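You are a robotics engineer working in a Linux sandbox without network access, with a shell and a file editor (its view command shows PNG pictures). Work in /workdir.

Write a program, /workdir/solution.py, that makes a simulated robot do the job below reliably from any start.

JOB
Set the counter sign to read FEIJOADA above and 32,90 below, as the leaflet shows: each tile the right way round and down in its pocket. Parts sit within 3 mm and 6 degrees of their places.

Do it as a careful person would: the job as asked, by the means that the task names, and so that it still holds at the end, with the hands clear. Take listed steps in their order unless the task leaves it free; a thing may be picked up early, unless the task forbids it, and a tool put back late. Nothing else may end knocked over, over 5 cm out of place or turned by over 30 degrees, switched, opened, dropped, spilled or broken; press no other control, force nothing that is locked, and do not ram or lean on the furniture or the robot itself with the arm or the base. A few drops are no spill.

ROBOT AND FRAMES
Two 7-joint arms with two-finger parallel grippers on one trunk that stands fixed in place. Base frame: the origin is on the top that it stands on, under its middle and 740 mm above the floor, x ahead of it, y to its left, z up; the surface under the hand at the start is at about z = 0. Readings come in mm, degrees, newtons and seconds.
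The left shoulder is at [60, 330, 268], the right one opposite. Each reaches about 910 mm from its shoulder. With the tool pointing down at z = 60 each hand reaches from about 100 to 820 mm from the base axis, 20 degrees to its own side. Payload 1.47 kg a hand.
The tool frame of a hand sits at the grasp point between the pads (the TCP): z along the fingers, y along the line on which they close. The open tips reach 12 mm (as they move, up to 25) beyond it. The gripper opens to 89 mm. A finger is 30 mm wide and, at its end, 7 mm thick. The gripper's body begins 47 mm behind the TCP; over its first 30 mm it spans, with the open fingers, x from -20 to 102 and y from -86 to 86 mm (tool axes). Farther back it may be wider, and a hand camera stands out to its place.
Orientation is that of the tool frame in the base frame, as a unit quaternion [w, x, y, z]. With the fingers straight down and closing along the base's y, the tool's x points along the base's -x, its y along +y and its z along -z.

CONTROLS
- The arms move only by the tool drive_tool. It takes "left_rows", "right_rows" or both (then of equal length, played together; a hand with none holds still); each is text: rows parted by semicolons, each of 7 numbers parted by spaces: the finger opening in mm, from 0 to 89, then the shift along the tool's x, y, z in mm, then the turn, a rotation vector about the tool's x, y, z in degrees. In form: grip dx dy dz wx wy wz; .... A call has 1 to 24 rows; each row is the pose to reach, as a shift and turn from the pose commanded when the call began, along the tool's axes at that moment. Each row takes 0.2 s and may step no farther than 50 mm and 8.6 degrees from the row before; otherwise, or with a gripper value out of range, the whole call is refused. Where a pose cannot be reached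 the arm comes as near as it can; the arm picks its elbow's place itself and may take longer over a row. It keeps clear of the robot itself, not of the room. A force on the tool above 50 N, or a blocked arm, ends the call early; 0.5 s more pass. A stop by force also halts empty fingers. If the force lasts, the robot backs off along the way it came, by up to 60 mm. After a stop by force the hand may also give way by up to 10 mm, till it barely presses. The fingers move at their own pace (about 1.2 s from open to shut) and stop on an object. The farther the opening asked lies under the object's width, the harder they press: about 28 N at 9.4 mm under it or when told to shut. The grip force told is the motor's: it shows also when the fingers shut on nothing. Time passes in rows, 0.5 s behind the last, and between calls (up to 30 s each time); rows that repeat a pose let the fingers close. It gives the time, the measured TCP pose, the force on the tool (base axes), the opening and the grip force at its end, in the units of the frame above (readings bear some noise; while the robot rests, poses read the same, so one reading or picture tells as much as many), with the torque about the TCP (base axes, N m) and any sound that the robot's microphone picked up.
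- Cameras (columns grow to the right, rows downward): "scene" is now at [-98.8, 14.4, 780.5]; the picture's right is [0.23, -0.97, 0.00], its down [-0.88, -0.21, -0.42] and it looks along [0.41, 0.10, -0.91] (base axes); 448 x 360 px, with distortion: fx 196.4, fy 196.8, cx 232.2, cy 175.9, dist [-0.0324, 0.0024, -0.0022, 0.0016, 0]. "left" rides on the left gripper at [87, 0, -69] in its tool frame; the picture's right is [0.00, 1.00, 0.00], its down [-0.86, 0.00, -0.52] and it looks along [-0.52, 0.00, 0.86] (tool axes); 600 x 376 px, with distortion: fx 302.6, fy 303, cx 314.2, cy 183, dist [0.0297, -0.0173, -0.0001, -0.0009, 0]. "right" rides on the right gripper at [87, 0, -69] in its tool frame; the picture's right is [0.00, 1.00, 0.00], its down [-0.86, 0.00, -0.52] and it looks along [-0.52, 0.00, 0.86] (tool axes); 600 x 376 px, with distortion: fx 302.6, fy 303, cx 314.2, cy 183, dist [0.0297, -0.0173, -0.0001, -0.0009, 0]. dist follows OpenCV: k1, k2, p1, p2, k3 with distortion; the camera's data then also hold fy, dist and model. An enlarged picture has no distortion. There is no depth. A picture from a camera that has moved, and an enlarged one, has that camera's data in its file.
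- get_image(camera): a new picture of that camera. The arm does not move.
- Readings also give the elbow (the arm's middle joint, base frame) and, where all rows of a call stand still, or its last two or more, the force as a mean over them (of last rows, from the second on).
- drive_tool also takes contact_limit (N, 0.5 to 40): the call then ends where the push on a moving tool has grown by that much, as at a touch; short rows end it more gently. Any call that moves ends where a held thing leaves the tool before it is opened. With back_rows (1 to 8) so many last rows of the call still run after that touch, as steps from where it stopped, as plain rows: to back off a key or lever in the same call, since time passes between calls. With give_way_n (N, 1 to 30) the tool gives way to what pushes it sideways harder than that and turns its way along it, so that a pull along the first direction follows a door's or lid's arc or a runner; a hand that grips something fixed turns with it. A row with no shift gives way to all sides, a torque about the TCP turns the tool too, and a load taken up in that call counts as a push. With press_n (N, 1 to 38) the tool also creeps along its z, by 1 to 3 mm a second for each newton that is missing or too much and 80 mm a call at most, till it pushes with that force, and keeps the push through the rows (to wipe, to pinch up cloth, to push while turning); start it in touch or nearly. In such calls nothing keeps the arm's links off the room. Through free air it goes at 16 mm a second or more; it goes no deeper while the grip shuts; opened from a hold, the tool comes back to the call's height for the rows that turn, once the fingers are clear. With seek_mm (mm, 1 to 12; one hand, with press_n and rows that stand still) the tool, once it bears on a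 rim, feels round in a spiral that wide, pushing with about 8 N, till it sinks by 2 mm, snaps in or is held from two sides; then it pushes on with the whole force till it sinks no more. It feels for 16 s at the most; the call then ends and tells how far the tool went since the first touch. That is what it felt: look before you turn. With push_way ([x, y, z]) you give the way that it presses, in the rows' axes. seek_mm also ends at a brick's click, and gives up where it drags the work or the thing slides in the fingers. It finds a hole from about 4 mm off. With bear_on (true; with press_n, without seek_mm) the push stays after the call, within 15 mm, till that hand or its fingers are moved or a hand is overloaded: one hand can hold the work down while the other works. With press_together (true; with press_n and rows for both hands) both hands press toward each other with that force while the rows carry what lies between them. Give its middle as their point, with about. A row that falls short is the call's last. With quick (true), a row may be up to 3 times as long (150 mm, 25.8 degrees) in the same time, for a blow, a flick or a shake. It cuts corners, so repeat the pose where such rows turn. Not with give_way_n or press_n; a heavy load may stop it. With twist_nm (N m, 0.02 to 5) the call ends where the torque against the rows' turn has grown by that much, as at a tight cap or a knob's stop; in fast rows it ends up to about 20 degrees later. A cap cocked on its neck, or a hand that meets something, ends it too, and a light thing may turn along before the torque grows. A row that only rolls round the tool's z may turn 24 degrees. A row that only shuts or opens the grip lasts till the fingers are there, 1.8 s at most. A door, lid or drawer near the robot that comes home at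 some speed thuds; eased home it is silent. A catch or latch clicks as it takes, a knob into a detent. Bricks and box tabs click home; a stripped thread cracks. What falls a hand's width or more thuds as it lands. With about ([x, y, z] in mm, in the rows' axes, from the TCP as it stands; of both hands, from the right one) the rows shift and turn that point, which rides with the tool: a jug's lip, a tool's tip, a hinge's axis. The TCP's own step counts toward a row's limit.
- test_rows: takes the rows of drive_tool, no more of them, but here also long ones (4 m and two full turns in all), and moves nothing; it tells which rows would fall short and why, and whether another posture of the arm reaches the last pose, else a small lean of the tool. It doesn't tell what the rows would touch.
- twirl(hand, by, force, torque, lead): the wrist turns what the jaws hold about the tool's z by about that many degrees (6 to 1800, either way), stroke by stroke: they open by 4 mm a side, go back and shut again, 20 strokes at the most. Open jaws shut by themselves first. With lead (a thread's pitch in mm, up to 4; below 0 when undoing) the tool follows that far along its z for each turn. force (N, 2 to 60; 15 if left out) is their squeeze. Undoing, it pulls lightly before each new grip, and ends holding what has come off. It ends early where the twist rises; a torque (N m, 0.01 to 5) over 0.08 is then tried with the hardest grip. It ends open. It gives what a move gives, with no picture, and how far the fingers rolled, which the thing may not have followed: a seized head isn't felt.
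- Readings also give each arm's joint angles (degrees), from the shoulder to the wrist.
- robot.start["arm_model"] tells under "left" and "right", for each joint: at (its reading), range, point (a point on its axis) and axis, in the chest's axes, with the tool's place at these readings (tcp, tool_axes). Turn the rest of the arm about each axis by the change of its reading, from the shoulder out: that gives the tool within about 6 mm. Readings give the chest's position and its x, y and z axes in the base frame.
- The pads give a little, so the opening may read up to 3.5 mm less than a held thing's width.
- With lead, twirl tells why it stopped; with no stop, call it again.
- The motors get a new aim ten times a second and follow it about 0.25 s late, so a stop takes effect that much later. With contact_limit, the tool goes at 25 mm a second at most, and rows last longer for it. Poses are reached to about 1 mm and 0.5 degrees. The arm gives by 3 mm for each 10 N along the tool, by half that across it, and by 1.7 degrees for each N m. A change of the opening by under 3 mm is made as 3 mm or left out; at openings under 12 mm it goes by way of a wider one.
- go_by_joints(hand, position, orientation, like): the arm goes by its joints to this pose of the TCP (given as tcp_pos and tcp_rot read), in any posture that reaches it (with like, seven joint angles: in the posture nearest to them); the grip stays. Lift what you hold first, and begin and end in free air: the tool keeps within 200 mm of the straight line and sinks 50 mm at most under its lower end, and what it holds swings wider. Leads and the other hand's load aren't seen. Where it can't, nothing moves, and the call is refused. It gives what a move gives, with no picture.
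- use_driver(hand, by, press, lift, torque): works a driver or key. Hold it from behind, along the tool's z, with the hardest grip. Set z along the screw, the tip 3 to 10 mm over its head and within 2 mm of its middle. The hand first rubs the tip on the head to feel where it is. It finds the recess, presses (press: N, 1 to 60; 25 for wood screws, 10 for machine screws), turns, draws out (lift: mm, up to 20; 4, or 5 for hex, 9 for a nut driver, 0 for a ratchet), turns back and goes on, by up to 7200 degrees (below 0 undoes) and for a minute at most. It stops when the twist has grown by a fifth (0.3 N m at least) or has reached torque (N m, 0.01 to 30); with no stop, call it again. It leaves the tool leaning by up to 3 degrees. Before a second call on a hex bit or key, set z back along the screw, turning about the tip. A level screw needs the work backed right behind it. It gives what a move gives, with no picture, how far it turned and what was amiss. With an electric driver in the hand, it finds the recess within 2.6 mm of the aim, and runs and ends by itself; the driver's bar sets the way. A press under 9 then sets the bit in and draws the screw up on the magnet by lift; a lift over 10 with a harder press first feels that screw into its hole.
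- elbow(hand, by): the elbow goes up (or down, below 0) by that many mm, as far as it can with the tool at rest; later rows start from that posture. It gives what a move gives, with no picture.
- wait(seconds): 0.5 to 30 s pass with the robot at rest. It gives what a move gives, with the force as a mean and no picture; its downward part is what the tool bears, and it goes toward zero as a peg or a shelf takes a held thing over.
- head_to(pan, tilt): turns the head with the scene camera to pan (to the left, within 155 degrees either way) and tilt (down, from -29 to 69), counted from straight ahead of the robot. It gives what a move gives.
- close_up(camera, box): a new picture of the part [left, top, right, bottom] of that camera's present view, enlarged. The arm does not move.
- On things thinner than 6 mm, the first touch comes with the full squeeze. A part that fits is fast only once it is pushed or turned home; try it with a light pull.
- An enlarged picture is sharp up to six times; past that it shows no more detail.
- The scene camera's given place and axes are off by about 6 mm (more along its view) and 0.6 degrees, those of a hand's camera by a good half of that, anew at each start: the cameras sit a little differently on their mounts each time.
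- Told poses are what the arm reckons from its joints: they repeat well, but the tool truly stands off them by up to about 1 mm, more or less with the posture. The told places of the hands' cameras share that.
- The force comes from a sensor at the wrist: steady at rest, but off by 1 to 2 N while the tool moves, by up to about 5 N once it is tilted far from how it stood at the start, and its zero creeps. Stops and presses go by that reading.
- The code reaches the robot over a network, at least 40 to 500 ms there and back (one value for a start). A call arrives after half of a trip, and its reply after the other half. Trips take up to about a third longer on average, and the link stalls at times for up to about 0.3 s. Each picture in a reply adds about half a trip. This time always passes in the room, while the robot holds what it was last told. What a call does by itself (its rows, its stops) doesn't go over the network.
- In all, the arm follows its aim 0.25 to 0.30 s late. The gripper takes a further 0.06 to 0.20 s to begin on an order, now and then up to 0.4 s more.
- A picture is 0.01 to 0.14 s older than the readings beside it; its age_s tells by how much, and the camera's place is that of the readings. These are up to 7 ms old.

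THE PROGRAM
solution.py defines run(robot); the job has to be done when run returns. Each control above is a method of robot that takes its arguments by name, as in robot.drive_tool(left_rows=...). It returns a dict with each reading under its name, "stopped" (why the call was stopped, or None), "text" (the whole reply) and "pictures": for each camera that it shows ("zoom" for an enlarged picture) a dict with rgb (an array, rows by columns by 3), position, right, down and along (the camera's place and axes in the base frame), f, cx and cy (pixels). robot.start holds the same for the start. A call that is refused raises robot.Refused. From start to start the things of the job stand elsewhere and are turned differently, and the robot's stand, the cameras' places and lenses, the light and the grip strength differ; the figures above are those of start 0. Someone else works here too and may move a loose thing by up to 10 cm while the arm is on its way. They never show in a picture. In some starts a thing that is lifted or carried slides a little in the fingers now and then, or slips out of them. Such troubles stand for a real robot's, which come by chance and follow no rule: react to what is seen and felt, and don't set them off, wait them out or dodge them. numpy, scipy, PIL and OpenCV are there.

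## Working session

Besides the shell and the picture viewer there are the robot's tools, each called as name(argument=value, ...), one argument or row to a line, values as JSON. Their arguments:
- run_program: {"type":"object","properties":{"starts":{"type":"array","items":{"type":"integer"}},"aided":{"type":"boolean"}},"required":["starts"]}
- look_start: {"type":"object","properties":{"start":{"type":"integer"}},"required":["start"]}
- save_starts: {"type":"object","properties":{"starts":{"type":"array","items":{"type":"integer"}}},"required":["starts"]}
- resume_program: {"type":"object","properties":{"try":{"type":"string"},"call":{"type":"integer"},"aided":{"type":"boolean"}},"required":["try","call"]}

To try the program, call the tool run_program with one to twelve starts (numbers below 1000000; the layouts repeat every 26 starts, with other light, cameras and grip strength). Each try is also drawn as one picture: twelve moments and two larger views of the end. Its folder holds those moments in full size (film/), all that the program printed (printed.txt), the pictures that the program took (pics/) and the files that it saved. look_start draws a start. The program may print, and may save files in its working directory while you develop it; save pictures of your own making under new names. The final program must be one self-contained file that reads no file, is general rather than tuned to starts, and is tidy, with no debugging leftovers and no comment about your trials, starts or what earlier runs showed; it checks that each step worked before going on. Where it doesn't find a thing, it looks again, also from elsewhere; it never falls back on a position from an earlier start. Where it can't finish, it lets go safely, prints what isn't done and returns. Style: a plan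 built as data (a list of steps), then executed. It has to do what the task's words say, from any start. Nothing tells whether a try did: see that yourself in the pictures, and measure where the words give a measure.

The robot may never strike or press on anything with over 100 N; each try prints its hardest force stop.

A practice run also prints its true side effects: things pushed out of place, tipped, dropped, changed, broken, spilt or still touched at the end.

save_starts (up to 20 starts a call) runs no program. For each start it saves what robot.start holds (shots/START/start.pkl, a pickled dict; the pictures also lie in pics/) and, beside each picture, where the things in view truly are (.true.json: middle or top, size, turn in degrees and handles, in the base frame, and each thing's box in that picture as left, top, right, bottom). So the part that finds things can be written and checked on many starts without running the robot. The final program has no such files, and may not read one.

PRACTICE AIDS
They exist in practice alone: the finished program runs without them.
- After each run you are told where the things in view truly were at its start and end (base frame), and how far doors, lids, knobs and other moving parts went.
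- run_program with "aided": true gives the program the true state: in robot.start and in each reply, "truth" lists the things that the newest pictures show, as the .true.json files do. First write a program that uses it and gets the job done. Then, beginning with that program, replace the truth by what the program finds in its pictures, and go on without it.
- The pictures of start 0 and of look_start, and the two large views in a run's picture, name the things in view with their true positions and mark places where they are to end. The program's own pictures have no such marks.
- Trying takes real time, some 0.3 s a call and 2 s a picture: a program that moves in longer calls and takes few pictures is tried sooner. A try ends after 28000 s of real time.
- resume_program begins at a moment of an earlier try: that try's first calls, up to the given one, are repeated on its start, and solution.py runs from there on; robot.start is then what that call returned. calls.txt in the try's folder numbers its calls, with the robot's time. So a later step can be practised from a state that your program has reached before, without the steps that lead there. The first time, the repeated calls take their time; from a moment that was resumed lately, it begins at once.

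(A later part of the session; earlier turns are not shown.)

```bash
cd /workdir; ls; wc -l src/*; ls runs | tail -8; for d in runs/022_*; do echo == $d; grep -E "DROP|TRUE|LOST|reach" $d/log.txt | cut -c1-200 | head -80; done
```

```text
build.py
dev1.py
dev2.py
dev3.py
dev4.py
dev5.py
devlib.py
e1.py
e10.py
e11.py
e2.py
e3.py
e4.py
e5.py
e6.py
e7.py
e8.py
e9.py
ed.py
glyphs.pkl
glyphs.py
kin.py
layouts.pkl
log.txt
main.py
meas1.py
meas2.py
meas3.py
meas4.py
mkdata.py
mont.py
pics
runs
shots
sol.py
sol_old.py
solution.py
src
src_v1
src_v2
start0
summ.sh
t_bias.py
t_col.py
t_col2.py
t_det.py
t_dr.py
t_held.py
t_lib.py
t_low.py
t_m.py
t_miss.py
t_ph.py
t_plan.py
t_rim.py
t_sc.py
t_sc2.py
t_sc3.py
t_sc4.py
t_sc5.py
t_sc6.py
t_seat.py
t_sign.py
t_sign2.py
t_sign3.py
t_sim.py
t_vis.py
t_w.py
t_way.py
view
   50 src/glyph_block.txt
   32 src/p0_head.py
   81 src/p1_geom.py
  331 src/p2_vision.py
  247 src/p3_body.py
  288 src/p4_plan.py
   93 src/p5_hands.py
  547 src/p6_job.py
 1669 total
021_start25
021_start27
021_start38
021_start42
022_start11
022_start13
022_start16
022_start22
== runs/022_start11
   DROP F [448.  45. 132.] speed 186 tilt 5
   TRUE F [([446.0, -50.0, 9.0], -73.0, 0, [32.0, 42.0, 18.0])]
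   DROP F [434.  73. 126.] speed 153 tilt 4
   TRUE F [([452.0, 21.0, 9.0], -73.0, 0, [32.0, 42.0, 18.0])]
   DROP E [303. 255. 170.] speed 54 tilt 14
   TRUE E [([132.0, 265.0, 9.0], 4.0, 0, [32.0, 42.0, 18.0])]
   TRUE E [([133.0, 265.0, 9.0], 4.0, 0, [32.0, 42.0, 18.0])]
   TRUE E [([133.0, 266.0, 9.0], 4.0, 0, [32.0, 42.0, 18.0])]
   DROP E [236. 172. 174.] speed 34 tilt 2
   TRUE E [([146.0, 195.0, 9.0], -178.0, 180, [32.0, 42.0, 18.0])]
   TRUE E [([146.0, 195.0, 9.0], -178.0, 180, [32.0, 42.0, 18.0])]
   TRUE E [([146.0, 195.0, 9.0], -178.0, 180, [32.0, 42.0, 18.0])]
   TRUE E [([146.0, 195.0, 9.0], -178.0, 180, [32.0, 42.0, 18.0])]
   TRUE E [([146.0, 195.0, 9.0], -178.0, 180, [32.0, 42.0, 18.0])]
   TRUE E [([146.0, 195.0, 9.0], -178.0, 180, [32.0, 42.0, 18.0])]
   TRUE E [([146.0, 195.0, 9.0], -178.0, 180, [32.0, 42.0, 18.0])]
   TRUE E [([146.0, 195.0, 9.0], -178.0, 180, [32.0, 42.0, 18.0])]
set the E: LOST
   TRUE I [([570.0, 481.0, 9.0], -26.0, 0, [32.0, 42.0, 18.0])]
set the I: the I is out of reach
   DROP J [358. 335. 158.] speed 55 tilt 0
   TRUE J [([357.0, 357.0, 9.0], -78.0, 0, [32.0, 42.0, 18.0])]
   DROP J [355. 304. 120.] speed 87 tilt 4
   TRUE J [([378.0, 426.0, 16.0], 60.0, 90, [32.0, 42.0, 18.0])]
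   TRUE J [([378.0, 426.0, 16.0], 60.0, 90, [32.0, 42.0, 18.0])]
   TRUE J [([378.0, 426.0, 16.0], 60.0, 90, [32.0, 42.0, 18.0])]
   TRUE J [([378.0, 426.0, 16.0], 60.0, 90, [32.0, 42.0, 18.0])]
   TRUE J [([378.0, 426.0, 16.0], 60.0, 90, [32.0, 42.0, 18.0])]
   TRUE J [([378.0, 426.0, 16.0], 60.0, 90, [32.0, 42.0, 18.0])]
   TRUE J [([378.0, 426.0, 16.0], 60.0, 90, [32.0, 42.0, 18.0])]
   TRUE J [([378.0, 426.0, 16.0], 60.0, 90, [32.0, 42.0, 18.0])]
set the J: LOST
   DROP O [306.  95. 155.] speed 93 tilt 13
   TRUE O [([236.0, 33.0, 38.0], 180.0, 15, [32.0, 42.0, 18.0])]
   DROP O [302. 143. 153.] speed 37 tilt 15
   TRUE O [([236.0, 158.0, 39.0], 179.0, 15, [32.0, 42.0, 18.0])]
   DROP A [303. 112. 169.] speed 26 tilt 15
   DROP A [305.  82. 161.] speed 167 tilt 14
   TRUE A [([190.0, 17.0, 9.0], -80.0, 0, [32.0, 42.0, 18.0]), ([245.0, 26.0, 41.0], -48.0, 15, [32.0, 42.0, 18.0])]
   DROP D [ 350. -134.  149.] speed 60 tilt 6
   TRUE D [([379.0, -170.0, 16.0], -173.0, 90, [32.0, 42.0, 18.0])]
   TRUE D [([379.0, -170.0, 16.0], -173.0, 90, [32.0, 42.0, 18.0])]
   TRUE D [([379.0, -170.0, 16.0], -173.0, 90, [32.0, 42.0, 18.0])]
   TRUE D [([379.0, -170.0, 16.0], -173.0, 90, [32.0, 42.0, 18.0])]
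   TRUE D [([379.0, -170.0, 16.0], -173.0, 90, [32.0, 42.0, 18.0])]
   TRUE D [([379.0, -170.0, 16.0], -173.0, 90, [32.0, 42.0, 18.0])]
   TRUE D [([379.0, -170.0, 16.0], -173.0, 90, [32.0, 42.0, 18.0])]
   TRUE D [([379.0, -170.0, 16.0], -173.0, 90, [32.0, 42.0, 18.0])]
set the D: LOST
   DROP A [290.   3. 146.] speed 40 tilt 16
   TRUE A [([245.0, 14.0, 41.0], -51.0, 14, [32.0, 42.0, 18.0]), ([326.0, 90.0, 56.0], -90.0, 15, [32.0, 42.0, 18.0])]
   DROP A [270.  14. 145.] speed 36 tilt 15
   TRUE A [([62.0, -33.0, 9.0], 57.0, 0, [32.0, 42.0, 18.0]), ([326.0, 90.0, 56.0], -90.0, 15, [32.0, 42.0, 18.0])]
   TRUE A [([326.0, 90.0, 56.0], -90.0, 15, [32.0, 42.0, 18.0])]
   TRUE A [([62.0, -33.0, 9.0], 57.0, 0, [32.0, 42.0, 18.0]), ([326.0, 90.0, 56.0], -90.0, 15, [32.0, 42.0, 18.0])]
   DROP 3 [316. 265. 174.] speed 99 tilt 12
   TRUE 3 [([189.0, 314.0, 9.0], -90.0, 0, [32.0, 42.0, 18.0])]
   DROP 3 [215. 292. 118.] speed 41 tilt 4
   TRUE 3 [([155.0, 290.0, 9.0], 115.0, 180, [32.0, 42.0, 18.0])]
   TRUE 3 [([155.0, 290.0, 9.0], 115.0, 180, [32.0, 42.0, 18.0])]
   TRUE 3 [([155.0, 290.0, 9.0], 115.0, 180, [32.0, 42.0, 18.0])]
   TRUE 3 [([155.0, 290.0, 9.0], 115.0, 180, [32.0, 42.0, 18.0])]
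   TRUE 3 [([155.0, 290.0, 9.0], 115.0, 180, [32.0, 42.0, 18.0])]
   TRUE 3 [([155.0, 290.0, 9.0], 115.0, 180, [32.0, 42.0, 18.0])]
   TRUE 3 [([155.0, 290.0, 9.0], 115.0, 180, [32.0, 42.0, 18.0])]
   TRUE 3 [([155.0, 290.0, 9.0], 115.0, 180, [32.0, 42.0, 18.0])]
set the 3: LOST
   DROP 2 [255.  94. 162.] speed 127 tilt 11
   TRUE 2 [([239.0, 45.0, 39.0], -168.0, 15, [32.0, 42.0, 18.0])]
   DROP 2 [230. 162. 134.] speed 23 tilt 15
   TRUE 2 [([176.0, 149.0, 16.0], -98.0, 90, [32.0, 42.0, 18.0])]
   TRUE 2 [([176.0, 149.0, 16.0], -98.0, 90, [32.0, 42.0, 18.0])]
   TRUE 2 [([176.0, 149.0, 16.0], -98.0, 90, [32.0, 42.0, 18.0])]
   TRUE 2 [([176.0, 149.0, 16.0], -98.0, 90, [32.0, 42.0, 18.0])]
   TRUE 2 [([176.0, 149.0, 16.0], -98.0, 90, [32.0, 42.0, 18.0])]
   TRUE 2 [([176.0, 149.0, 16.0], -98.0, 90, [32.0, 42.0, 18.0])]
   TRUE 2 [([176.0, 149.0, 16.0], -98.0, 90, [32.0, 42.0, 18.0])]
   TRUE 2 [([176.0, 149.0, 16.0], -98.0, 90, [32.0, 42.0, 18.0])]
set the 2: LOST
   DROP 9 [231.  86. 135.] speed 118 tilt 15
== runs/022_start13
   DROP F [ 508. -314.  211.] speed 92 tilt 0
   TRUE F [([490.0, -325.0, 9.0], -173.0, 0, [32.0, 42.0, 18.0])]
   DROP F [ 494. -325.  218.] speed 60 tilt 0
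   TRUE F [([496.0, -325.0, 9.0], -166.0, 0, [32.0, 42.0, 18.0])]
   DROP E [309. 106. 160.] speed 82 tilt 13
   TRUE E [([243.0, 62.0, 40.0], -151.0, 15, [32.0, 42.0, 18.0])]
   DROP E [284. 135. 153.] speed 51 tilt 15
   TRUE E [([172.0, 123.0, 9.0], 151.0, 0, [32.0, 42.0, 18.0])]
   DROP I [323. 126. 155.] speed 62 tilt 13
   TRUE I [([357.0, 151.0, 78.0], -21.0, 5, [32.0, 42.0, 18.0])]
   TRUE I [([431.0, 156.0, 9.0], 82.0, 0, [32.0, 42.0, 18.0])]
set the I: the I is out of reach
   DROP J [301. 239. 122.] speed 77 tilt 5
   TRUE J [([299.0, 300.0, 9.0], -61.0, 0, [32.0, 42.0, 18.0])]
   DROP J [301.  70. 151.] speed 65 tilt 15
   TRUE J [([225.0, 102.0, 36.0], -74.0, 13, [32.0, 42.0, 18.0])]
   DROP O [336. -56. 159.] speed 107 tilt 11
   TRUE O [([239.0, -95.0, 40.0], 88.0, 14, [32.0, 42.0, 18.0])]
   DROP O [297.  20. 151.] speed 60 tilt 15
   TRUE O [([225.0, -35.0, 37.0], 69.0, 13, [32.0, 42.0, 18.0])]
   DROP A [315. -55. 164.] speed 179 tilt 14
   DROP A [301. -24. 153.] speed 180 tilt 15
   TRUE A [([98.0, 49.0, 9.0], 42.0, 180, [32.0, 42.0, 18.0]), ([221.0, -265.0, 9.0], -47.0, 0, [32.0, 42.0, 18.0])]
   TRUE A [([98.0, 49.0, 9.0], 42.0, 180, [32.0, 42.0, 18.0]), ([221.0, -265.0, 9.0], -47.0, 0, [32.0, 42.0, 18.0])]
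   TRUE A [([98.0, 49.0, 9.0], 42.0, 180, [32.0, 42.0, 18.0]), ([221.0, -265.0, 9.0], -47.0, 0, [32.0, 42.0, 18.0])]
   DROP D [ 343. -108.  144.] speed 111 tilt 13
   TRUE D [([386.0, -171.0, 9.0], 172.0, 0, [32.0, 42.0, 18.0])]
   TRUE D [([386.0, -171.0, 9.0], 172.0, 0, [32.0, 42.0, 18.0])]
   DROP D [301. -50. 151.] speed 29 tilt 15
   TRUE D [([242.0, -65.0, 40.0], -159.0, 15, [32.0, 42.0, 18.0])]
   DROP 3 [230.  90. 133.] speed 45 tilt 15
   TRUE 3 [([57.0, 50.0, 18.0], -87.0, 31, [32.0, 42.0, 18.0])]
   TRUE 3 [([57.0, 50.0, 18.0], -87.0, 31, [32.0, 42.0, 18.0])]
   TRUE 3 [([57.0, 50.0, 18.0], -87.0, 31, [32.0, 42.0, 18.0])]
   TRUE 3 [([57.0, 50.0, 18.0], -87.0, 31, [32.0, 42.0, 18.0])]
   TRUE 3 [([57.0, 50.0, 18.0], -87.0, 31, [32.0, 42.0, 18.0])]
   TRUE 3 [([57.0, 50.0, 18.0], -87.0, 31, [32.0, 42.0, 18.0])]
   TRUE 3 [([57.0, 50.0, 18.0], -87.0, 31, [32.0, 42.0, 18.0])]
   TRUE 3 [([57.0, 50.0, 18.0], -87.0, 31, [32.0, 42.0, 18.0])]
set the 3: LOST
   DROP 2 [ 405. -213.  155.] speed 55 tilt 0
   TRUE 2 [([404.0, -248.0, 9.0], -11.0, 0, [32.0, 42.0, 18.0])]
   DROP 2 [231.  50. 133.] speed 119 tilt 15
   TRUE 2 [([245.0, 14.0, 41.0], -40.0, 15, [32.0, 42.0, 18.0])]
   DROP 9 [ 188. -189.  177.] speed 40 tilt 6
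   TRUE 9 [([177.0, -175.0, 9.0], 149.0, 0, [32.0, 42.0, 18.0])]
   DROP 9 [ 197. -135.  120.] speed 58 tilt 4
   TRUE 9 [([188.0, -150.0, 9.0], 157.0, 0, [32.0, 42.0, 18.0])]
   DROP 0 [232. -47. 180.] speed 22 tilt 15
   TRUE 0 [([177.0, -17.0, 9.0], -24.0, 0, [32.0, 42.0, 18.0])]
   DROP 0 [231. -46. 133.] speed 30 tilt 15
   TRUE 0 [([140.0, -45.0, 9.0], -67.0, 180, [32.0, 42.0, 18.0])]
   TRUE 0 [([140.0, -45.0, 9.0], -67.0, 180, [32.0, 42.0, 18.0])]
   TRUE 0 [([140.0, -45.0, 9.0], -67.0, 180, [32.0, 42.0, 18.0])]
   TRUE 0 [([140.0, -45.0, 9.0], -67.0, 180, [32.0, 42.0, 18.0])]
   TRUE 0 [([140.0, -45.0, 9.0], -67.0, 180, [32.0, 42.0, 18.0])]
   TRUE 0 [([140.0, -45.0, 9.0], -67.0, 180, [32.0, 42.0, 18.0])]
   TRUE 0 [([140.0, -45.0, 9.0], -67.0, 180, [32.0, 42.0, 18.0])]
   TRUE 0 [([140.0, -45.0, 9.0], -67.0, 180, [32.0, 42.0, 18.0])]
set the 0: LOST
== runs/022_start16
   DROP F [ 435. -165.  186.] speed 218 tilt 4
   TRUE F [([432.0, -227.0, 9.0], -25.0, 0, [32.0, 42.0, 18.0])]
   DROP F [429. -59. 209.] speed 206 tilt 6
   TRUE F [([434.0, -153.0, 9.0], -41.0, 0, [32.0, 42.0, 18.0])]
   DROP E [317. 109. 153.] speed 60 tilt 13
   TRUE E [([241.0, 75.0, 40.0], -93.0, 15, [32.0, 42.0, 18.0])]
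   DROP E [284. 138. 149.] speed 47 tilt 15
   TRUE E [([176.0, 177.0, 9.0], -91.0, 0, [32.0, 42.0, 18.0])]
   DROP I [319. 124. 155.] speed 83 tilt 14
   TRUE I [([245.0, 168.0, 41.0], 66.0, 15, [32.0, 42.0, 18.0])]
   DROP I [239. 147. 140.] speed 44 tilt 14
   TRUE I [([144.0, 134.0, 9.0], 24.0, 0, [32.0, 42.0, 18.0])]
   DROP J [301.  70. 151.] speed 42 tilt 15
   TRUE J [([160.0, -28.0, 9.0], -90.0, 0, [32.0, 42.0, 18.0])]
   TRUE J [([160.0, -28.0, 9.0], -90.0, 0, [32.0, 42.0, 18.0])]
   TRUE J [([160.0, -28.0, 9.0], -90.0, 0, [32.0, 42.0, 18.0])]
   DROP J [245.  26. 142.] speed 75 tilt 9
   TRUE J [([123.0, 11.0, 9.0], -91.0, 180, [32.0, 42.0, 18.0])]
   TRUE J [([123.0, 11.0, 9.0], -91.0, 180, [32.0, 42.0, 18.0])]
   TRUE J [([123.0, 11.0, 9.0], -91.0, 180, [32.0, 42.0, 18.0])]
   TRUE J [([123.0, 11.0, 9.0], -91.0, 180, [32.0, 42.0, 18.0])]
   TRUE J [([123.0, 11.0, 9.0], -91.0, 180, [32.0, 42.0, 18.0])]
   TRUE J [([123.0, 11.0, 9.0], -91.0, 180, [32.0, 42.0, 18.0])]
   TRUE J [([123.0, 11.0, 9.0], -91.0, 180, [32.0, 42.0, 18.0])]
   TRUE J [([123.0, 11.0, 9.0], -91.0, 180, [32.0, 42.0, 18.0])]
set the J: LOST
   DROP O [336.  -2. 153.] speed 93 tilt 15
   TRUE O [([335.0, -32.0, 65.0], -107.0, 15, [32.0, 42.0, 18.0])]
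   TRUE O [([335.0, -32.0, 65.0], -107.0, 15, [32.0, 42.0, 18.0])]
   TRUE O [([335.0, -32.0, 65.0], -107.0, 15, [32.0, 42.0, 18.0])]
   TRUE O [([335.0, -32.0, 65.0], -107.0, 15, [32.0, 42.0, 18.0])]
   TRUE O [([335.0, -32.0, 65.0], -107.0, 15, [32.0, 42.0, 18.0])]
   TRUE O [([335.0, -32.0, 65.0], -107.0, 15, [32.0, 42.0, 18.0])]
   TRUE O [([335.0, -32.0, 65.0], -107.0, 15, [32.0, 42.0, 18.0])]
   DROP O [302.  10. 154.] speed 27 tilt 15
   TRUE O [([225.0, -17.0, 36.0], -118.0, 13, [32.0, 42.0, 18.0])]
   DROP A [301. -10. 151.] speed 54 tilt 15
   DROP A [344. -86. 148.] speed 128 tilt 13
   TRUE A [([256.0, -7.0, 41.0], -93.0, 19, [32.0, 42.0, 18.0]), ([355.0, -167.0, 9.0], -136.0, 0, [32.0, 42.0, 18.0])]
   DROP D [301. -50. 151.] speed 135 tilt 15
   TRUE D [([244.0, -98.0, 41.0], -108.0, 15, [32.0, 42.0, 18.0])]
   TRUE D [([244.0, -98.0, 41.0], -108.0, 15, [32.0, 42.0, 18.0])]
   DROP D [301. -50. 151.] speed 39 tilt 15
   TRUE D [([181.0, -75.0, 9.0], 127.0, 0, [32.0, 42.0, 18.0])]
   DROP A [256. -33. 142.] speed 54 tilt 16
   TRUE A [([129.0, -69.0, 9.0], -5.0, 0, [32.0, 42.0, 18.0]), ([327.0, -10.0, 57.0], -90.0, 15, [32.0, 42.0, 18.0])]
   DROP A [301. -90. 151.] speed 77 tilt 15
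   TRUE A [([84.0, -79.0, 9.0], -128.0, 180, [32.0, 42.0, 18.0]), ([327.0, -10.0, 57.0], -90.0, 15, [32.0, 42.0, 18.0])]
   TRUE A [([84.0, -79.0, 9.0], -128.0, 180, [32.0, 42.0, 18.0]), ([327.0, -10.0, 57.0], -90.0, 15, [32.0, 42.0, 18.0])]
   TRUE A [([84.0, -79.0, 9.0], -128.0, 180, [32.0, 42.0, 18.0]), ([327.0, -10.0, 57.0], -90.0, 15, [32.0, 42.0, 18.0])]
   TRUE A [([84.0, -79.0, 9.0], -128.0, 180, [32.0, 42.0, 18.0]), ([327.0, -10.0, 57.0], -90.0, 15, [32.0, 42.0, 18.0])]
   TRUE A [([84.0, -79.0, 9.0], -128.0, 180, [32.0, 42.0, 18.0]), ([327.0, -10.0, 57.0], -90.0, 15, [32.0, 42.0, 18.0])]
   TRUE A [([84.0, -79.0, 9.0], -128.0, 180, [32.0, 42.0, 18.0]), ([327.0, -10.0, 57.0], -90.0, 15, [32.0, 42.0, 18.0])]
   TRUE A [([84.0, -79.0, 9.0], -128.0, 180, [32.0, 42.0, 18.0]), ([327.0, -10.0, 57.0], -90.0, 15, [32.0, 42.0, 18.0])]
   TRUE A [([84.0, -79.0, 9.0], -128.0, 180, [32.0, 42.0, 18.0]), ([327.0, -10.0, 57.0], -90.0, 15, [32.0, 42.0, 18.0])]
set the A: LOST
   DROP 3 [208. 147. 126.] speed 39 tilt 9
   TRUE 3 [([163.0, 188.0, 9.0], 61.0, 0, [32.0, 42.0, 18.0])]
   DROP 3 [183. 165. 115.] speed 27 tilt 4
   TRUE 3 [([178.0, 170.0, 9.0], 41.0, 0, [32.0, 42.0, 18.0])]
   DROP 2 [ 267. -110.  170.] speed 71 tilt 10
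   TRUE 2 [([306.0, -189.0, 9.0], 130.0, 0, [32.0, 42.0, 18.0])]
   DROP 2 [231.  50. 133.] speed 56 tilt 15
   TRUE 2 [([231.0, 39.0, 38.0], -67.0, 13, [32.0, 42.0, 18.0])]
   DROP 9 [230.  -6. 137.] speed 94 tilt 14
   TRUE 9 [([155.0, -22.0, 9.0], 39.0, 0, [32.0, 42.0, 18.0])]
   DROP 9 [213. -10. 126.] speed 13 tilt 11
   TRUE 9 [([128.0, -94.0, 9.0], -30.0, 0, [32.0, 42.0, 18.0])]
   DROP 0 [356. -32. 199.] speed 203 tilt 14
   TRUE 0 [([445.0, 119.0, 9.0], -99.0, 0, [32.0, 42.0, 18.0])]
   DROP 0 [277. -27. 136.] speed 46 tilt 6
   TRUE 0 [([75.0, -140.0, 9.0], -12.0, 180, [32.0, 42.0, 18.0])]
   TRUE 0 [([75.0, -140.0, 9.0], -12.0, 180, [32.0, 42.0, 18.0])]
   TRUE 0 [([75.0, -140.0, 9.0], -12.0, 180, [32.0, 42.0, 18.0])]
   TRUE 0 [([75.0, -140.0, 9.0], -12.0, 180, [32.0, 42.0, 18.0])]
   TRUE 0 [([75.0, -140.0, 9.0], -12.0, 180, [32.0, 42.0, 18.0])]
   TRUE 0 [([75.0, -140.0, 9.0], -12.0, 180, [32.0, 42.0, 18.0])]
   TRUE 0 [([75.0, -140.0, 9.0], -12.0, 180, [32.0, 42.0, 18.0])]
   TRUE 0 [([75.0, -140.0, 9.0], -12.0, 180, [32.0, 42.0, 18.0])]
set the 0: LOST
== runs/022_start22
   DROP F [446. 259. 207.] speed 133 tilt 10
   TRUE F [([440.0, 180.0, 9.0], -139.0, 0, [32.0, 42.0, 18.0])]
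   DROP F [363. 367. 162.] speed 115 tilt 10
   TRUE F [([435.0, 255.0, 16.0], 61.0, 90, [32.0, 42.0, 18.0])]
   TRUE F [([435.0, 255.0, 16.0], 61.0, 90, [32.0, 42.0, 18.0])]
   TRUE F [([435.0, 255.0, 16.0], 61.0, 90, [32.0, 42.0, 18.0])]
   TRUE F [([435.0, 255.0, 16.0], 61.0, 90, [32.0, 42.0, 18.0])]
   TRUE F [([435.0, 255.0, 16.0], 61.0, 90, [32.0, 42.0, 18.0])]
   TRUE F [([435.0, 255.0, 16.0], 61.0, 90, [32.0, 42.0, 18.0])]
   TRUE F [([435.0, 255.0, 16.0], 61.0, 90, [32.0, 42.0, 18.0])]
   TRUE F [([435.0, 255.0, 16.0], 61.0, 90, [32.0, 42.0, 18.0])]
set the F: LOST
   DROP E [340. 302. 183.] speed 184 tilt 13
   TRUE E [([244.0, 220.0, 41.0], -35.0, 15, [32.0, 42.0, 18.0])]
   DROP E [258. 249. 136.] speed 60 tilt 22
   TRUE E [([152.0, 222.0, 9.0], -3.0, 0, [32.0, 42.0, 18.0])]
   DROP I [372. 481. 188.] speed 60 tilt 10
   TRUE I [([357.0, 537.0, 9.0], 175.0, 180, [32.0, 42.0, 18.0])]
   TRUE I [([357.0, 537.0, 9.0], 175.0, 180, [32.0, 42.0, 18.0])]
   TRUE I [([357.0, 537.0, 9.0], 175.0, 180, [32.0, 42.0, 18.0])]
   TRUE I [([357.0, 537.0, 9.0], 175.0, 180, [32.0, 42.0, 18.0])]
   TRUE I [([357.0, 537.0, 9.0], 175.0, 180, [32.0, 42.0, 18.0])]
   TRUE I [([357.0, 537.0, 9.0], 175.0, 180, [32.0, 42.0, 18.0])]
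   TRUE I [([357.0, 537.0, 9.0], 175.0, 180, [32.0, 42.0, 18.0])]
   TRUE I [([357.0, 537.0, 9.0], 175.0, 180, [32.0, 42.0, 18.0])]
set the I: LOST
   DROP J [308. 345. 143.] speed 50 tilt 10
   TRUE J [([189.0, 401.0, 9.0], 117.0, 180, [32.0, 42.0, 18.0])]
   TRUE J []
   TRUE J [([189.0, 401.0, 9.0], 117.0, 180, [32.0, 42.0, 18.0])]
   TRUE J []
   TRUE J [([189.0, 401.0, 9.0], 117.0, 180, [32.0, 42.0, 18.0])]
   TRUE J [([189.0, 401.0, 9.0], 117.0, 180, [32.0, 42.0, 18.0])]
   TRUE J []
   TRUE J [([189.0, 401.0, 9.0], 117.0, 180, [32.0, 42.0, 18.0])]
set the J: LOST
   DROP O [318. 160. 164.] speed 77 tilt 9
   TRUE O [([174.0, 119.0, 16.0], 138.0, 90, [32.0, 42.0, 18.0])]
   TRUE O [([174.0, 119.0, 16.0], 138.0, 90, [32.0, 42.0, 18.0])]
   TRUE O [([174.0, 119.0, 16.0], 138.0, 90, [32.0, 42.0, 18.0])]
   TRUE O [([174.0, 119.0, 16.0], 138.0, 90, [32.0, 42.0, 18.0])]
   TRUE O [([174.0, 119.0, 16.0], 138.0, 90, [32.0, 42.0, 18.0])]
   TRUE O [([174.0, 119.0, 16.0], 138.0, 90, [32.0, 42.0, 18.0])]
   TRUE O [([174.0, 119.0, 16.0], 138.0, 90, [32.0, 42.0, 18.0])]
   TRUE O [([174.0, 119.0, 16.0], 138.0, 90, [32.0, 42.0, 18.0])]
set the O: LOST
   DROP A [300. 191. 151.] speed 163 tilt 15
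   DROP A [302. 373. 136.] speed 172 tilt 10
   TRUE A [([270.0, 537.0, 9.0], -63.0, 0, [32.0, 42.0, 18.0]), ([260.0, 136.0, 45.0], -90.0, 15, [32.0, 42.0, 18.0])]
   DROP D [371. -35. 205.] speed 199 tilt 9
   TRUE D [([231.0, -129.0, 9.0], -167.0, 180, [32.0, 42.0, 18.0])]
   TRUE D [([231.0, -129.0, 9.0], -167.0, 180, [32.0, 42.0, 18.0])]
   TRUE D [([231.0, -129.0, 9.0], -167.0, 180, [32.0, 42.0, 18.0])]
   TRUE D [([231.0, -129.0, 9.0], -167.0, 180, [32.0, 42.0, 18.0])]
   TRUE D [([231.0, -129.0, 9.0], -167.0, 180, [32.0, 42.0, 18.0])]
   TRUE D [([231.0, -129.0, 9.0], -167.0, 180, [32.0, 42.0, 18.0])]
   TRUE D [([231.0, -129.0, 9.0], -167.0, 180, [32.0, 42.0, 18.0])]
   TRUE D [([231.0, -129.0, 9.0], -167.0, 180, [32.0, 42.0, 18.0])]
set the D: LOST
   DROP A [271. 129. 154.] speed 33 tilt 25
   TRUE A [([327.0, 190.0, 57.0], -90.0, 15, [32.0, 42.0, 18.0]), ([257.0, 154.0, 38.0], -90.0, 15, [32.0, 42.0, 18.0])]
set the A: the A is out of reach
   DROP 3 [184. 432. 123.] speed 74 tilt 7
   TRUE 3 [([133.0, 481.0, 9.0], 28.0, 0, [32.0, 42.0, 18.0])]
   DROP 3 [223. 427. 129.] speed 84 tilt 8
   TRUE 3 [([192.0, 467.0, 9.0], -10.0, 0, [32.0, 42.0, 18.0])]
   TRUE 2 [([458.0, -93.0, 9.0], 83.0, 0, [32.0, 42.0, 18.0])]
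   DROP 2 [459. -85. 128.] speed 25 tilt 0
   TRUE 2 [([456.0, -86.0, 9.0], 83.0, 0, [32.0, 42.0, 18.0])]
   DROP 2 [273. 215. 138.] speed 90 tilt 13
   TRUE 2 [([298.0, 156.0, 58.0], -134.0, 5, [32.0, 42.0, 18.0])]
set the 2: the 2 is out of reach
   DROP 9 [269. 114. 133.] speed 121 tilt 10
   TRUE 9 [([293.0, -77.0, 9.0], -51.0, 0, [32.0, 42.0, 18.0])]
   DROP 9 [297. -15. 119.] speed 106 tilt 3
   TRUE 9 [([279.0, -80.0, 9.0], -36.0, 0, [32.0, 42.0, 18.0])]
```

```bash
cd /workdir; cat src/p0_head.py src/p1_geom.py src/p2_vision.py
```

```text
"""Set the counter sign to read FEIJOADA above and 32,90 below.

The hand cameras find the sign and read the tiles. Each tile is then gripped by its top and
bottom edge, measured in the hand, felt into its pocket and looked at again. A tile that cannot
go straight to its pocket is first laid down on a free part of the table.
Lengths are in mm and angles in degrees; a pose is a 4 x 4 matrix.
"""
import heapq
import itertools
from dataclasses import dataclass

import cv2
import numpy as np
from scipy.ndimage import grey_closing
from scipy.optimize import least_squares
from scipy.spatial.transform import Rotation

# ------------------------------------------------------------------------------ the things

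TEXT = "FEIJOADA3290"
TILE = np.array([32.0, 42.0, 18.0])
POCKET = np.array([32.8, 42.8, 6.0])
POCKETS = [(40.0 * i - 140.0, 22.0) for i in range(8)] + [(u, -50.0) for u in (-40, 0, 56, 96)]
SIGN_HALF, SIGN_HEIGHT, SIGN_SLOPE = (180.0, 93.0), 48.4, 15.0
SHEET_WIDTH, SHEET_LENGTH, SHEET_SLOPE, LEAFLET_DEPTH = 420.0, 304.0, 60.0, 193.0
EITHER_WAY_UP = "IO0"

# Outlines of the characters about the middle of a tile, in twentieths of a millimetre.
GLYPHS = {
@GLYPHS@
}

# ------------------------------------------------------------------------------ geometry

X, Y, Z = np.eye(3)
inv, norm = np.linalg.inv, np.linalg.norm


def nudge(six):
    """The pose (or poses) for a shift followed by a rotation vector."""
    six = np.asarray(six, float)
    pose = np.tile(np.eye(4), six.shape[:-1] + (1, 1))
    pose[..., :3, :3] = Rotation.from_rotvec(six[..., 3:], degrees=True).as_matrix()
    pose[..., :3, 3] = six[..., :3]
    return pose


def as_six(pose):
    return np.r_[pose[:3, 3], Rotation.from_matrix(pose[:3, :3]).as_rotvec(degrees=True)]


def shift(x=0.0, y=0.0, z=0.0):
    return nudge([x, y, z, 0, 0, 0])


def turn(axis, angle):
    return nudge(np.r_[0, 0, 0, axis * angle])


def apply(pose, points):
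    """Points carried by one pose, or by each of a stack of poses."""
    return points @ np.swapaxes(pose[..., :3, :3], -1, -2) + (
        pose[:3, 3] if pose.ndim == 2 else pose[:, None, :3, 3])


def grid(*axes):
    return np.stack(np.meshgrid(*axes, indexing="ij"), -1).reshape(-1, len(axes)).astype(float)


def span(half, step):
    return np.arange(-int(half / step), int(half / step) + 1) * step


def apart(a, b):
    """Distance and angle between two poses."""
    six = as_six(inv(a) @ b)
    return norm(six[:3]), norm(six[3:])


def on_table(places):
    """Poses for rows of x, y and heading."""
    places = np.asarray(places, float)
    six = np.zeros(places.shape[:-1] + (6,))
    six[..., [0, 1, 5]] = places
    return nudge(six)


def place_of(pose):
    return np.r_[pose[:2, 3], np.degrees(np.arctan2(pose[1, 0], pose[0, 0]))]


# The sign's face and the leaflet's sheet, from their places on the table: x along the writing,
# y up the page, z out of it. A tile has the same axes, from the middle of its printed face.
FACE = shift(z=SIGN_HEIGHT) @ turn(X, SIGN_SLOPE)
SHEET = shift(y=-LEAFLET_DEPTH / 2, z=2.0) @ turn(X, SHEET_SLOPE)


def seat(pocket):
    """The pose of a tile that is down in a pocket, from the sign's face."""
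    return shift(*POCKETS[pocket], TILE[2] - POCKET[2])


@dataclass(eq=False)
class Tile:
    glyph: str
    pose: np.ndarray
    sharpness: float = 0.0      # pixels per millimetre of the picture that it was read in

    @property
    def place(self):
        return self.pose[:3, 3]


# ------------------------------------------------------------------------------ seeing


class Picture:
    """A camera's picture, with its told pose and the pose corrected by its mount's error."""

    def __init__(self, data, camera, mount):
        self.data, self.camera = data, camera
        self.rgb = np.asarray(data["rgb"], np.float32)
        red, green, blue = self.rgb.transpose(2, 0, 1)
        self.green, self.yellow = green.copy(), np.maximum(green - 0.8 * blue, 0)
        self.told = shift(*data["position"])
        axes = np.array([data["right"], data["down"], data["along"]], float).T
        self.told[:3, :3] = Rotation.from_matrix(axes).as_matrix()
        self.pose = self.told @ nudge(mount)

    def showing(self, glyph):
        """The image in which a character stands out best from its tile."""
        return self.yellow if glyph.isdigit() else self.green

    def pixels(self, local):
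        """Pixels of points in the camera's axes; far off the picture for what it can't see."""
        data = self.data
        depth = np.maximum(local[..., 2], 1.0)
        x, y = local[..., 0] / depth, local[..., 1] / depth
        r2 = x * x + y * y
        k1, k2, p1, p2, k3 = (float(k) for k in data.get("dist", (0, 0, 0, 0, 0)))
        gain = 1 + r2 * (k1 + r2 * (k2 + r2 * k3))
        u = x * gain + 2 * p1 * x * y + p2 * (r2 + 2 * x * x)
        v = y * gain + 2 * p2 * x * y + p1 * (r2 + 2 * y * y)
        pixels = np.stack([data["f"] * u + data["cx"],
                           data.get("fy", data["f"]) * v + data["cy"]], -1)
        pixels[(r2 > 3) | (depth <= 1)] = -1e4
        return pixels

    def project(self, pose, points):
        return self.pixels(apply((inv(self.pose) @ pose).astype(points.dtype), points))

    def shows(self, points, border):
        pixels = self.project(np.eye(4), points)
        return ((pixels > border) & (pixels + border < self.green.shape[::-1])).all(1)

    def sharpness(self, point):
        return self.data["f"] / norm(point - self.pose[:3, 3])


def sample(image, pixels):
    """The image at a two-dimensional array of pixels; NaN beyond its border."""
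    return cv2.remap(image, pixels.astype(np.float32), None, cv2.INTER_LINEAR,
                     borderMode=cv2.BORDER_CONSTANT, borderValue=(np.nan,) * 3)


def likeness(picture, image, poses, points, patterns, prepare=None):
    """Correlation of the image with each pattern (a column) laid at each pose (a row)."""
    patterns = patterns - patterns.mean(0)
    patterns = (patterns / norm(patterns, axis=0)).astype(np.float32)
    scores = []
    for first in range(0, len(poses), 2000):
        seen = sample(image, picture.project(poses[first:first + 2000],
                                             points.astype(np.float32)))
        inside, seen = np.isfinite(seen), np.nan_to_num(seen)
        seen = (prepare(seen) if prepare else seen) * inside
        seen = (seen - seen.sum(1, keepdims=True) / (inside.sum(1, keepdims=True) + 1e-6)) * inside
        scores.append(seen @ patterns / (norm(seen, axis=1, keepdims=True) + 1e-3))
    return np.vstack(scores)


def best_place(picture, image, model, around, searches):
    """The place on the table (x, y, heading) where a patterned face fits best, and how well."""
    face, points, pattern = model
    for halves, steps in searches:
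        places = around + grid(*(span(half, step) for half, step in zip(halves, steps)))
        scores = likeness(picture, image, on_table(places) @ face, points, pattern[:, None])[:, 0]
        around = places[scores.argmax()]
    return around, scores.max()


def sign_model(filled):
    points = grid(span(196, 7.0), span(110, 11.0), [0])
    beyond = (abs(points[:, None, :2] - POCKETS) - POCKET[:2] / 2).max(2)
    green = (abs(points[:, :2] + (0, 2)) < np.subtract(SIGN_HALF, 7.5)).all(1)
    pattern = np.where(beyond.min(1) < 0, 0.0, np.where(green, 1.0, -1.0))
    free = (beyond[:, list(filled)] > 8).all(1)
    return FACE, points[free], pattern[free]


def find_sign(picture, around, halves, filled=()):
    """Look for the green face with its grey pockets, amid brown wood, within some way of a
    place; tells where it fits best, and how well."""
    red, green, _ = cv2.GaussianBlur(picture.rgb, (0, 0), 0.7).transpose(2, 0, 1)
    hue = (green - red) / (green + red + 10)
    face, points, pattern = sign_model(filled)
    near = np.minimum(halves, (40, 64, 9))
    if (near < halves).any():
        around, _ = best_place(picture, hue, (face, points[::2], pattern[::2]), around,
                               [(halves, (15, 15, 9))])
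    return best_place(picture, hue, (face, points, pattern), around,
                      [(near, (5, 4, 3)), ((4, 4, 2), (1, 1, 0.5))])


def find_leaflet(picture, sign_place):
    """Look behind the sign for the border of the white sheet."""
    points, pattern = [], []
    for depth, value in ((22, 1), (6, 1), (-7, -1), (-22, -1)):
        half, top = SHEET_WIDTH / 2 - depth, SHEET_LENGTH - depth
        ring = np.vstack([grid(np.linspace(-half, half, 20), [depth, top], [0]),
                          grid([-half, half], np.linspace(depth, top, 14), [0])])
        points.append(ring)
        pattern += [value] * len(ring)
    return best_place(picture, picture.rgb.min(2), (SHEET, np.vstack(points), np.array(pattern)),
                      sign_place + [290, 0, 0],
                      [((160, 260, 36), (14, 14, 6)), ((14, 14, 6), (2, 2, 1))])


def find_wall(picture, leaflet_place):
    """How far ahead the wooden top ends, to both sides of the leaflet."""
    xs, ys = leaflet_place[0] + np.arange(0, 400, 4.0), np.arange(280, 420, 10.0)
    points = grid(xs, leaflet_place[1] + np.r_[-ys, ys], [0]).reshape(len(xs), -1, 3)
    red, green, _ = np.nan_to_num(sample(picture.rgb, picture.project(np.eye(4), points))).T
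    wood = (red > 1.05 * green).mean(0)
    return xs[np.argmax(np.cumsum(wood - wood[:20].mean() / 2))]


def edges_of(rings, step):
    """Points along closed outlines, each with the direction to the right of the line."""
    points, normals = [], []
    for ring in rings:
        for a, b in zip(ring, np.roll(ring, -1, 0)):
            length = norm(b - a)
            count = int(length / step)
            for part in (np.arange(count) + 1) / (count + 1):
                points.append([*(a + part * (b - a)), 0.0])
                normals.append([(b - a)[1] / length, (a - b)[0] / length, 0.0])
    return np.array(points).reshape(-1, 3), np.array(normals).reshape(-1, 3)


def find_marks(picture, image, pose, edges, reach):
    """Where dark-to-bright edges truly lie: rows of model point, pixel and pixel-to-mm normal."""
    points, normals = edges
    if len(points) == 0:
        return np.zeros((0, 7))
    sides = np.cross(Z, normals)
    blur = max(0.8 / picture.sharpness(apply(pose, points).mean(0)), 0.4)
    step, edge = blur / 4, 6
    across = span(reach + edge * step, step)
    lines = points[:, None] + across[:, None] * normals[:, None]
    values = np.mean([sample(image, picture.project(pose, lines + t * sides[:, None]))
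                      for t in (-0.8, 0.0, 0.8)], 0)
    whole, values = np.isfinite(values).all(1), np.nan_to_num(values)
    slope = cv2.GaussianBlur(np.gradient(values, axis=1), (13, 1), 2.5)
    rows, best = np.arange(len(points)), slope[:, edge:-edge].argmax(1) + edge
    before, peak, after = (slope[rows, best + k] for k in (-1, 0, 1))
    dark, bright = values[rows, best - edge], values[rows, best + edge]
    good = whole & (bright > 1.25 * dark + 4) & (peak > np.maximum(before, after))
    offset = across[best] + step * (after - before) / (2 * (2 * peak - before - after) + 1e-9)
    found = (points + offset[:, None] * normals)[good]
    pixel = picture.project(pose, found)
    along = picture.project(pose, found + sides[good]) - pixel
    normal = along[:, ::-1] * [-1, 1] / norm(along, axis=1, keepdims=True)
    return np.c_[points[good], pixel, normal / picture.sharpness(pose[:3, 3])]


def misses(picture, seen_from_camera, marks):
    """How far each mark lies off the model's edge, in mm across the line of sight."""
    pixels = picture.pixels(apply(seen_from_camera, marks[:, :3]))
    return ((pixels - marks[:, 3:5]) * marks[:, 5:7]).sum(1)


def settle(picture, image, pose, edges, spread, reaches):
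    """Move a pose, within a spread for each of its six freedoms, till its edges fit."""
    spread = np.asarray(spread, float)
    free, six, to_camera = spread > 0, np.zeros(6), inv(picture.pose) @ pose
    noise = 0.1 + 0.3 / picture.sharpness(pose[:3, 3])
    for reach in reaches:
        marks = find_marks(picture, image, pose @ nudge(six), edges, reach)
        if len(marks) < 8:
            break

        def errors(values):
            six[free] = values
            off = misses(picture, to_camera @ nudge(six), marks) / noise
            return np.r_[off / (1 + off * off / 4) ** 0.25, values / spread[free]]

        six[free] = least_squares(errors, six[free], max_nfev=12, xtol=1e-3).x
    return pose @ nudge(six)


def fit_sign(picture, face, pockets, spread):
    """The sign's face as a picture shows it, and the marks on the rims of some empty pockets."""
    corners = np.array([[-1, -1], [1, -1], [1, 1], [-1, 1]]) * POCKET[:2] / 2
    edges = edges_of([corners + POCKETS[k] for k in pockets], 7.0)
    red, green, _ = cv2.blur(picture.rgb, (3, 3)).transpose(2, 0, 1)
    painted = cv2.erode(np.uint8(green > 1.12 * red), np.ones((2, 2)))
    tiles = red > 1.2 * np.median(np.r_[green[painted > 0], 60])
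    image = np.where(cv2.dilate(painted, np.ones((17, 17))) & ~tiles, picture.green, np.nan)
    face = settle(picture, image, face, edges, spread, (4, 2.5, 1.5))
    marks = find_marks(picture, image, face, edges, 1.5)
    return face, marks[abs(misses(picture, inv(picture.pose) @ face, marks)) < 0.8]


def fit_mount(views, sign):
    """The sign's place and the error of a camera's mount, from pictures and their marks, and
    the misfit that is left: under 1 where the pictures agree."""
    spread = np.r_[[3.5] * 3, [0.35] * 3, ([0.4] * 3 + [0.06] * 3) * len(views)]

    def errors(values):
        face, (mount, *wobbles) = on_table(values[:3]) @ FACE, nudge(values[3:].reshape(-1, 6))
        off = np.concatenate([misses(picture, inv(picture.told @ mount @ wobble) @ face, marks)
                              for (picture, marks), wobble in zip(views, wobbles)])
        return np.r_[off / 0.4, values[3:] / spread]

    fit = least_squares(errors, np.r_[sign, 0 * spread], max_nfev=20)
    return fit.x[:3], fit.x[3:9], np.sqrt(np.mean(fit.fun ** 2))


class Reader:
    """Reads the characters on tiles and measures where the tiles are."""

    RAISED = 1.1        # how far the characters stand out of the face
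    POINTS = grid(span(14, 1.75), span(19, 1.9), [-RAISED / 2])

    def __init__(self):
        self.edges, self.patterns = {}, {}
        for name, text in GLYPHS.items():
            rings = [np.array([pair.split(",") for pair in ring.split()], float) / 20
                     for ring in text.split("|")]
            ink = np.zeros((420, 320), np.float32)
            cv2.fillPoly(ink, [np.int32(np.round(ring * 10 + (160, 210))) for ring in rings], 1.0)
            ink = cv2.GaussianBlur(ink, (0, 0), 10)
            self.patterns[name] = -sample(ink, self.POINTS[None, :, :2] * 10 + (160, 210))[0]
            areas = [cv2.contourArea(np.float32(ring), True) for ring in rings]
            rings = [ring if (area > 0) == (abs(area) == max(np.abs(areas))) else ring[::-1]
                     for ring, area in zip(rings, areas)]
            self.edges[name] = edges_of(rings, 2.0)

    @staticmethod
    def without_shadows(faces):
        """The brightness of each point of some faces, against the ground around it."""
        faces = faces.reshape(-1, 17, 21)
        return (faces / (grey_closing(faces, (1, 6, 6)) + 5)).reshape(len(faces), -1)

    def scores(self, picture, glyphs, poses):
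        """The likeness of each pose (a row) to each character (a column), all of one colour."""
        patterns = np.array([self.patterns[glyph] for glyph in glyphs]).T
        return likeness(picture, picture.showing(glyphs[0]), poses, self.POINTS, patterns,
                        self.without_shadows)

    def outline(self, picture, glyph, pose):
        """The edges of a raised character as the camera sees it: the near ones at their foot."""
        points, normals = self.edges[glyph]
        near = ((apply(inv(pose), picture.pose[:3, 3]) - points) * normals).sum(1) > 0
        return points - np.outer(near, self.RAISED * Z), normals

    def fit(self, picture, glyph, pose, spread):
        return settle(picture, picture.showing(glyph), pose, self.outline(picture, glyph, pose),
                      spread, (2.5, 1.5, 1.0))

    def score(self, picture, glyph, pose):
        """How well this character shows at this pose: up to 1."""
        if not picture.shows(apply(pose, self.POINTS), 0).all():
            return 0.0
        edges = self.outline(picture, glyph, pose)
        marks = find_marks(picture, picture.showing(glyph), pose, edges, 1.5)
        off = misses(picture, inv(picture.pose) @ pose, marks)
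        met = (abs(off) < 0.3 + 0.3 / picture.sharpness(pose[:3, 3])).sum() / len(edges[0])
        return (self.scores(picture, glyph, pose[None])[0, 0] + met) / 2

    def ground(self, picture, tile):
        """The red, green and blue of the points around a tile's character."""
        points = self.POINTS[self.patterns[tile.glyph] > -0.07]
        return sample(picture.rgb, picture.project(tile.pose, points[None]))[0].T

    def has_colour(self, picture, tile):
        """Whether a figure stands on yellow, or a letter on white."""
        red, green, blue = self.ground(picture, tile)
        yellow, painted = np.median(blue) < 0.76 * np.median(green), green > 1.2 * red + 5
        return yellow == tile.glyph.isdigit() and painted.mean() < 0.12

    def is_groove(self, picture, tile):
        """Whether what was read as an I has ground of different shades to its two sides."""
        dark, bright = np.percentile(self.ground(picture, tile)[1], (10, 90))
        return tile.glyph == "I" and dark < 0.55 * bright

    def spots(self, picture, plane, halves):
        """Points on a plane where dark strokes lie on a white or yellow ground."""
        us, vs = span(halves[0], 1.5), span(halves[1], 1.5)
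        points = grid(us, vs, [0]).astype(np.float32).reshape(len(us), len(vs), 3)
        view = np.nan_to_num(sample(picture.rgb, picture.project(plane, points)))
        disc = cv2.getStructuringElement(cv2.MORPH_ELLIPSE, (9, 9))
        red, green, blue = cv2.morphologyEx(view, cv2.MORPH_CLOSE, disc).transpose(2, 0, 1)
        white, spots = (blue > 0.66 * red) & (green < 1.2 * red), []
        for glare in (0, 0.12):
            yellow = (blue < (0.45 + glare) * green) & (green > 0.6 * red)
            ink = (view[..., 1] < (0.6 + glare) * green) & (green > 45) & (white | yellow)
            density = cv2.GaussianBlur(np.float32(ink), (0, 0), 5.5)
            peaks = (density > 0.11) & (density == cv2.dilate(density, np.ones((15, 15))))
            spots += [spot for spot in points[peaks] if all(norm(spot - old) > 4 for old in spots)]
        return apply(plane, np.array(spots, float).reshape(-1, 3))

    def read(self, picture, around, spread):
        """The tile that lies near a pose, turned any way, or None."""
        poses = around @ on_table(grid(span(6, 2.0), span(6, 2.0), np.arange(0, 360, 12.0)))
        colours = sample(picture.rgb, picture.project(around, self.POINTS[None] / 2))[0]
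        _, green, blue = np.nan_to_num(colours).mean(0)
        glyphs = [glyph for glyph in GLYPHS if glyph.isdigit() == (blue < 0.82 * green)]
        scores = self.scores(picture, glyphs, poses)
        best, best_score = None, 0.8
        for column in np.argsort(-scores.max(0))[:3]:
            if scores[:, column].max() > max(0.55, scores.max() - 0.15):
                glyph = glyphs[column]
                pose = self.fit(picture, glyph, poses[scores[:, column].argmax()], spread)
                tile = Tile(glyph, pose, picture.sharpness(pose[:3, 3]))
                score = self.score(picture, glyph, pose)
                if score > best_score and self.has_colour(picture, tile):
                    best, best_score = tile, score
        return best

    def tiles(self, picture, plane, spots, spread):
        """The tiles whose faces lie in a plane, near some spots."""
        found = []
        for spot in spots:
            if picture.sharpness(spot) > 0.45 and all(
                    norm(spot - tile.place) > 20 for tile in found):
                around = plane.copy()
                around[:3, 3] = spot
                tile = self.read(picture, around, spread)
                if tile and all(norm(tile.place - other.place) > 20 for other in found):
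                    found.append(tile)
        return found
```

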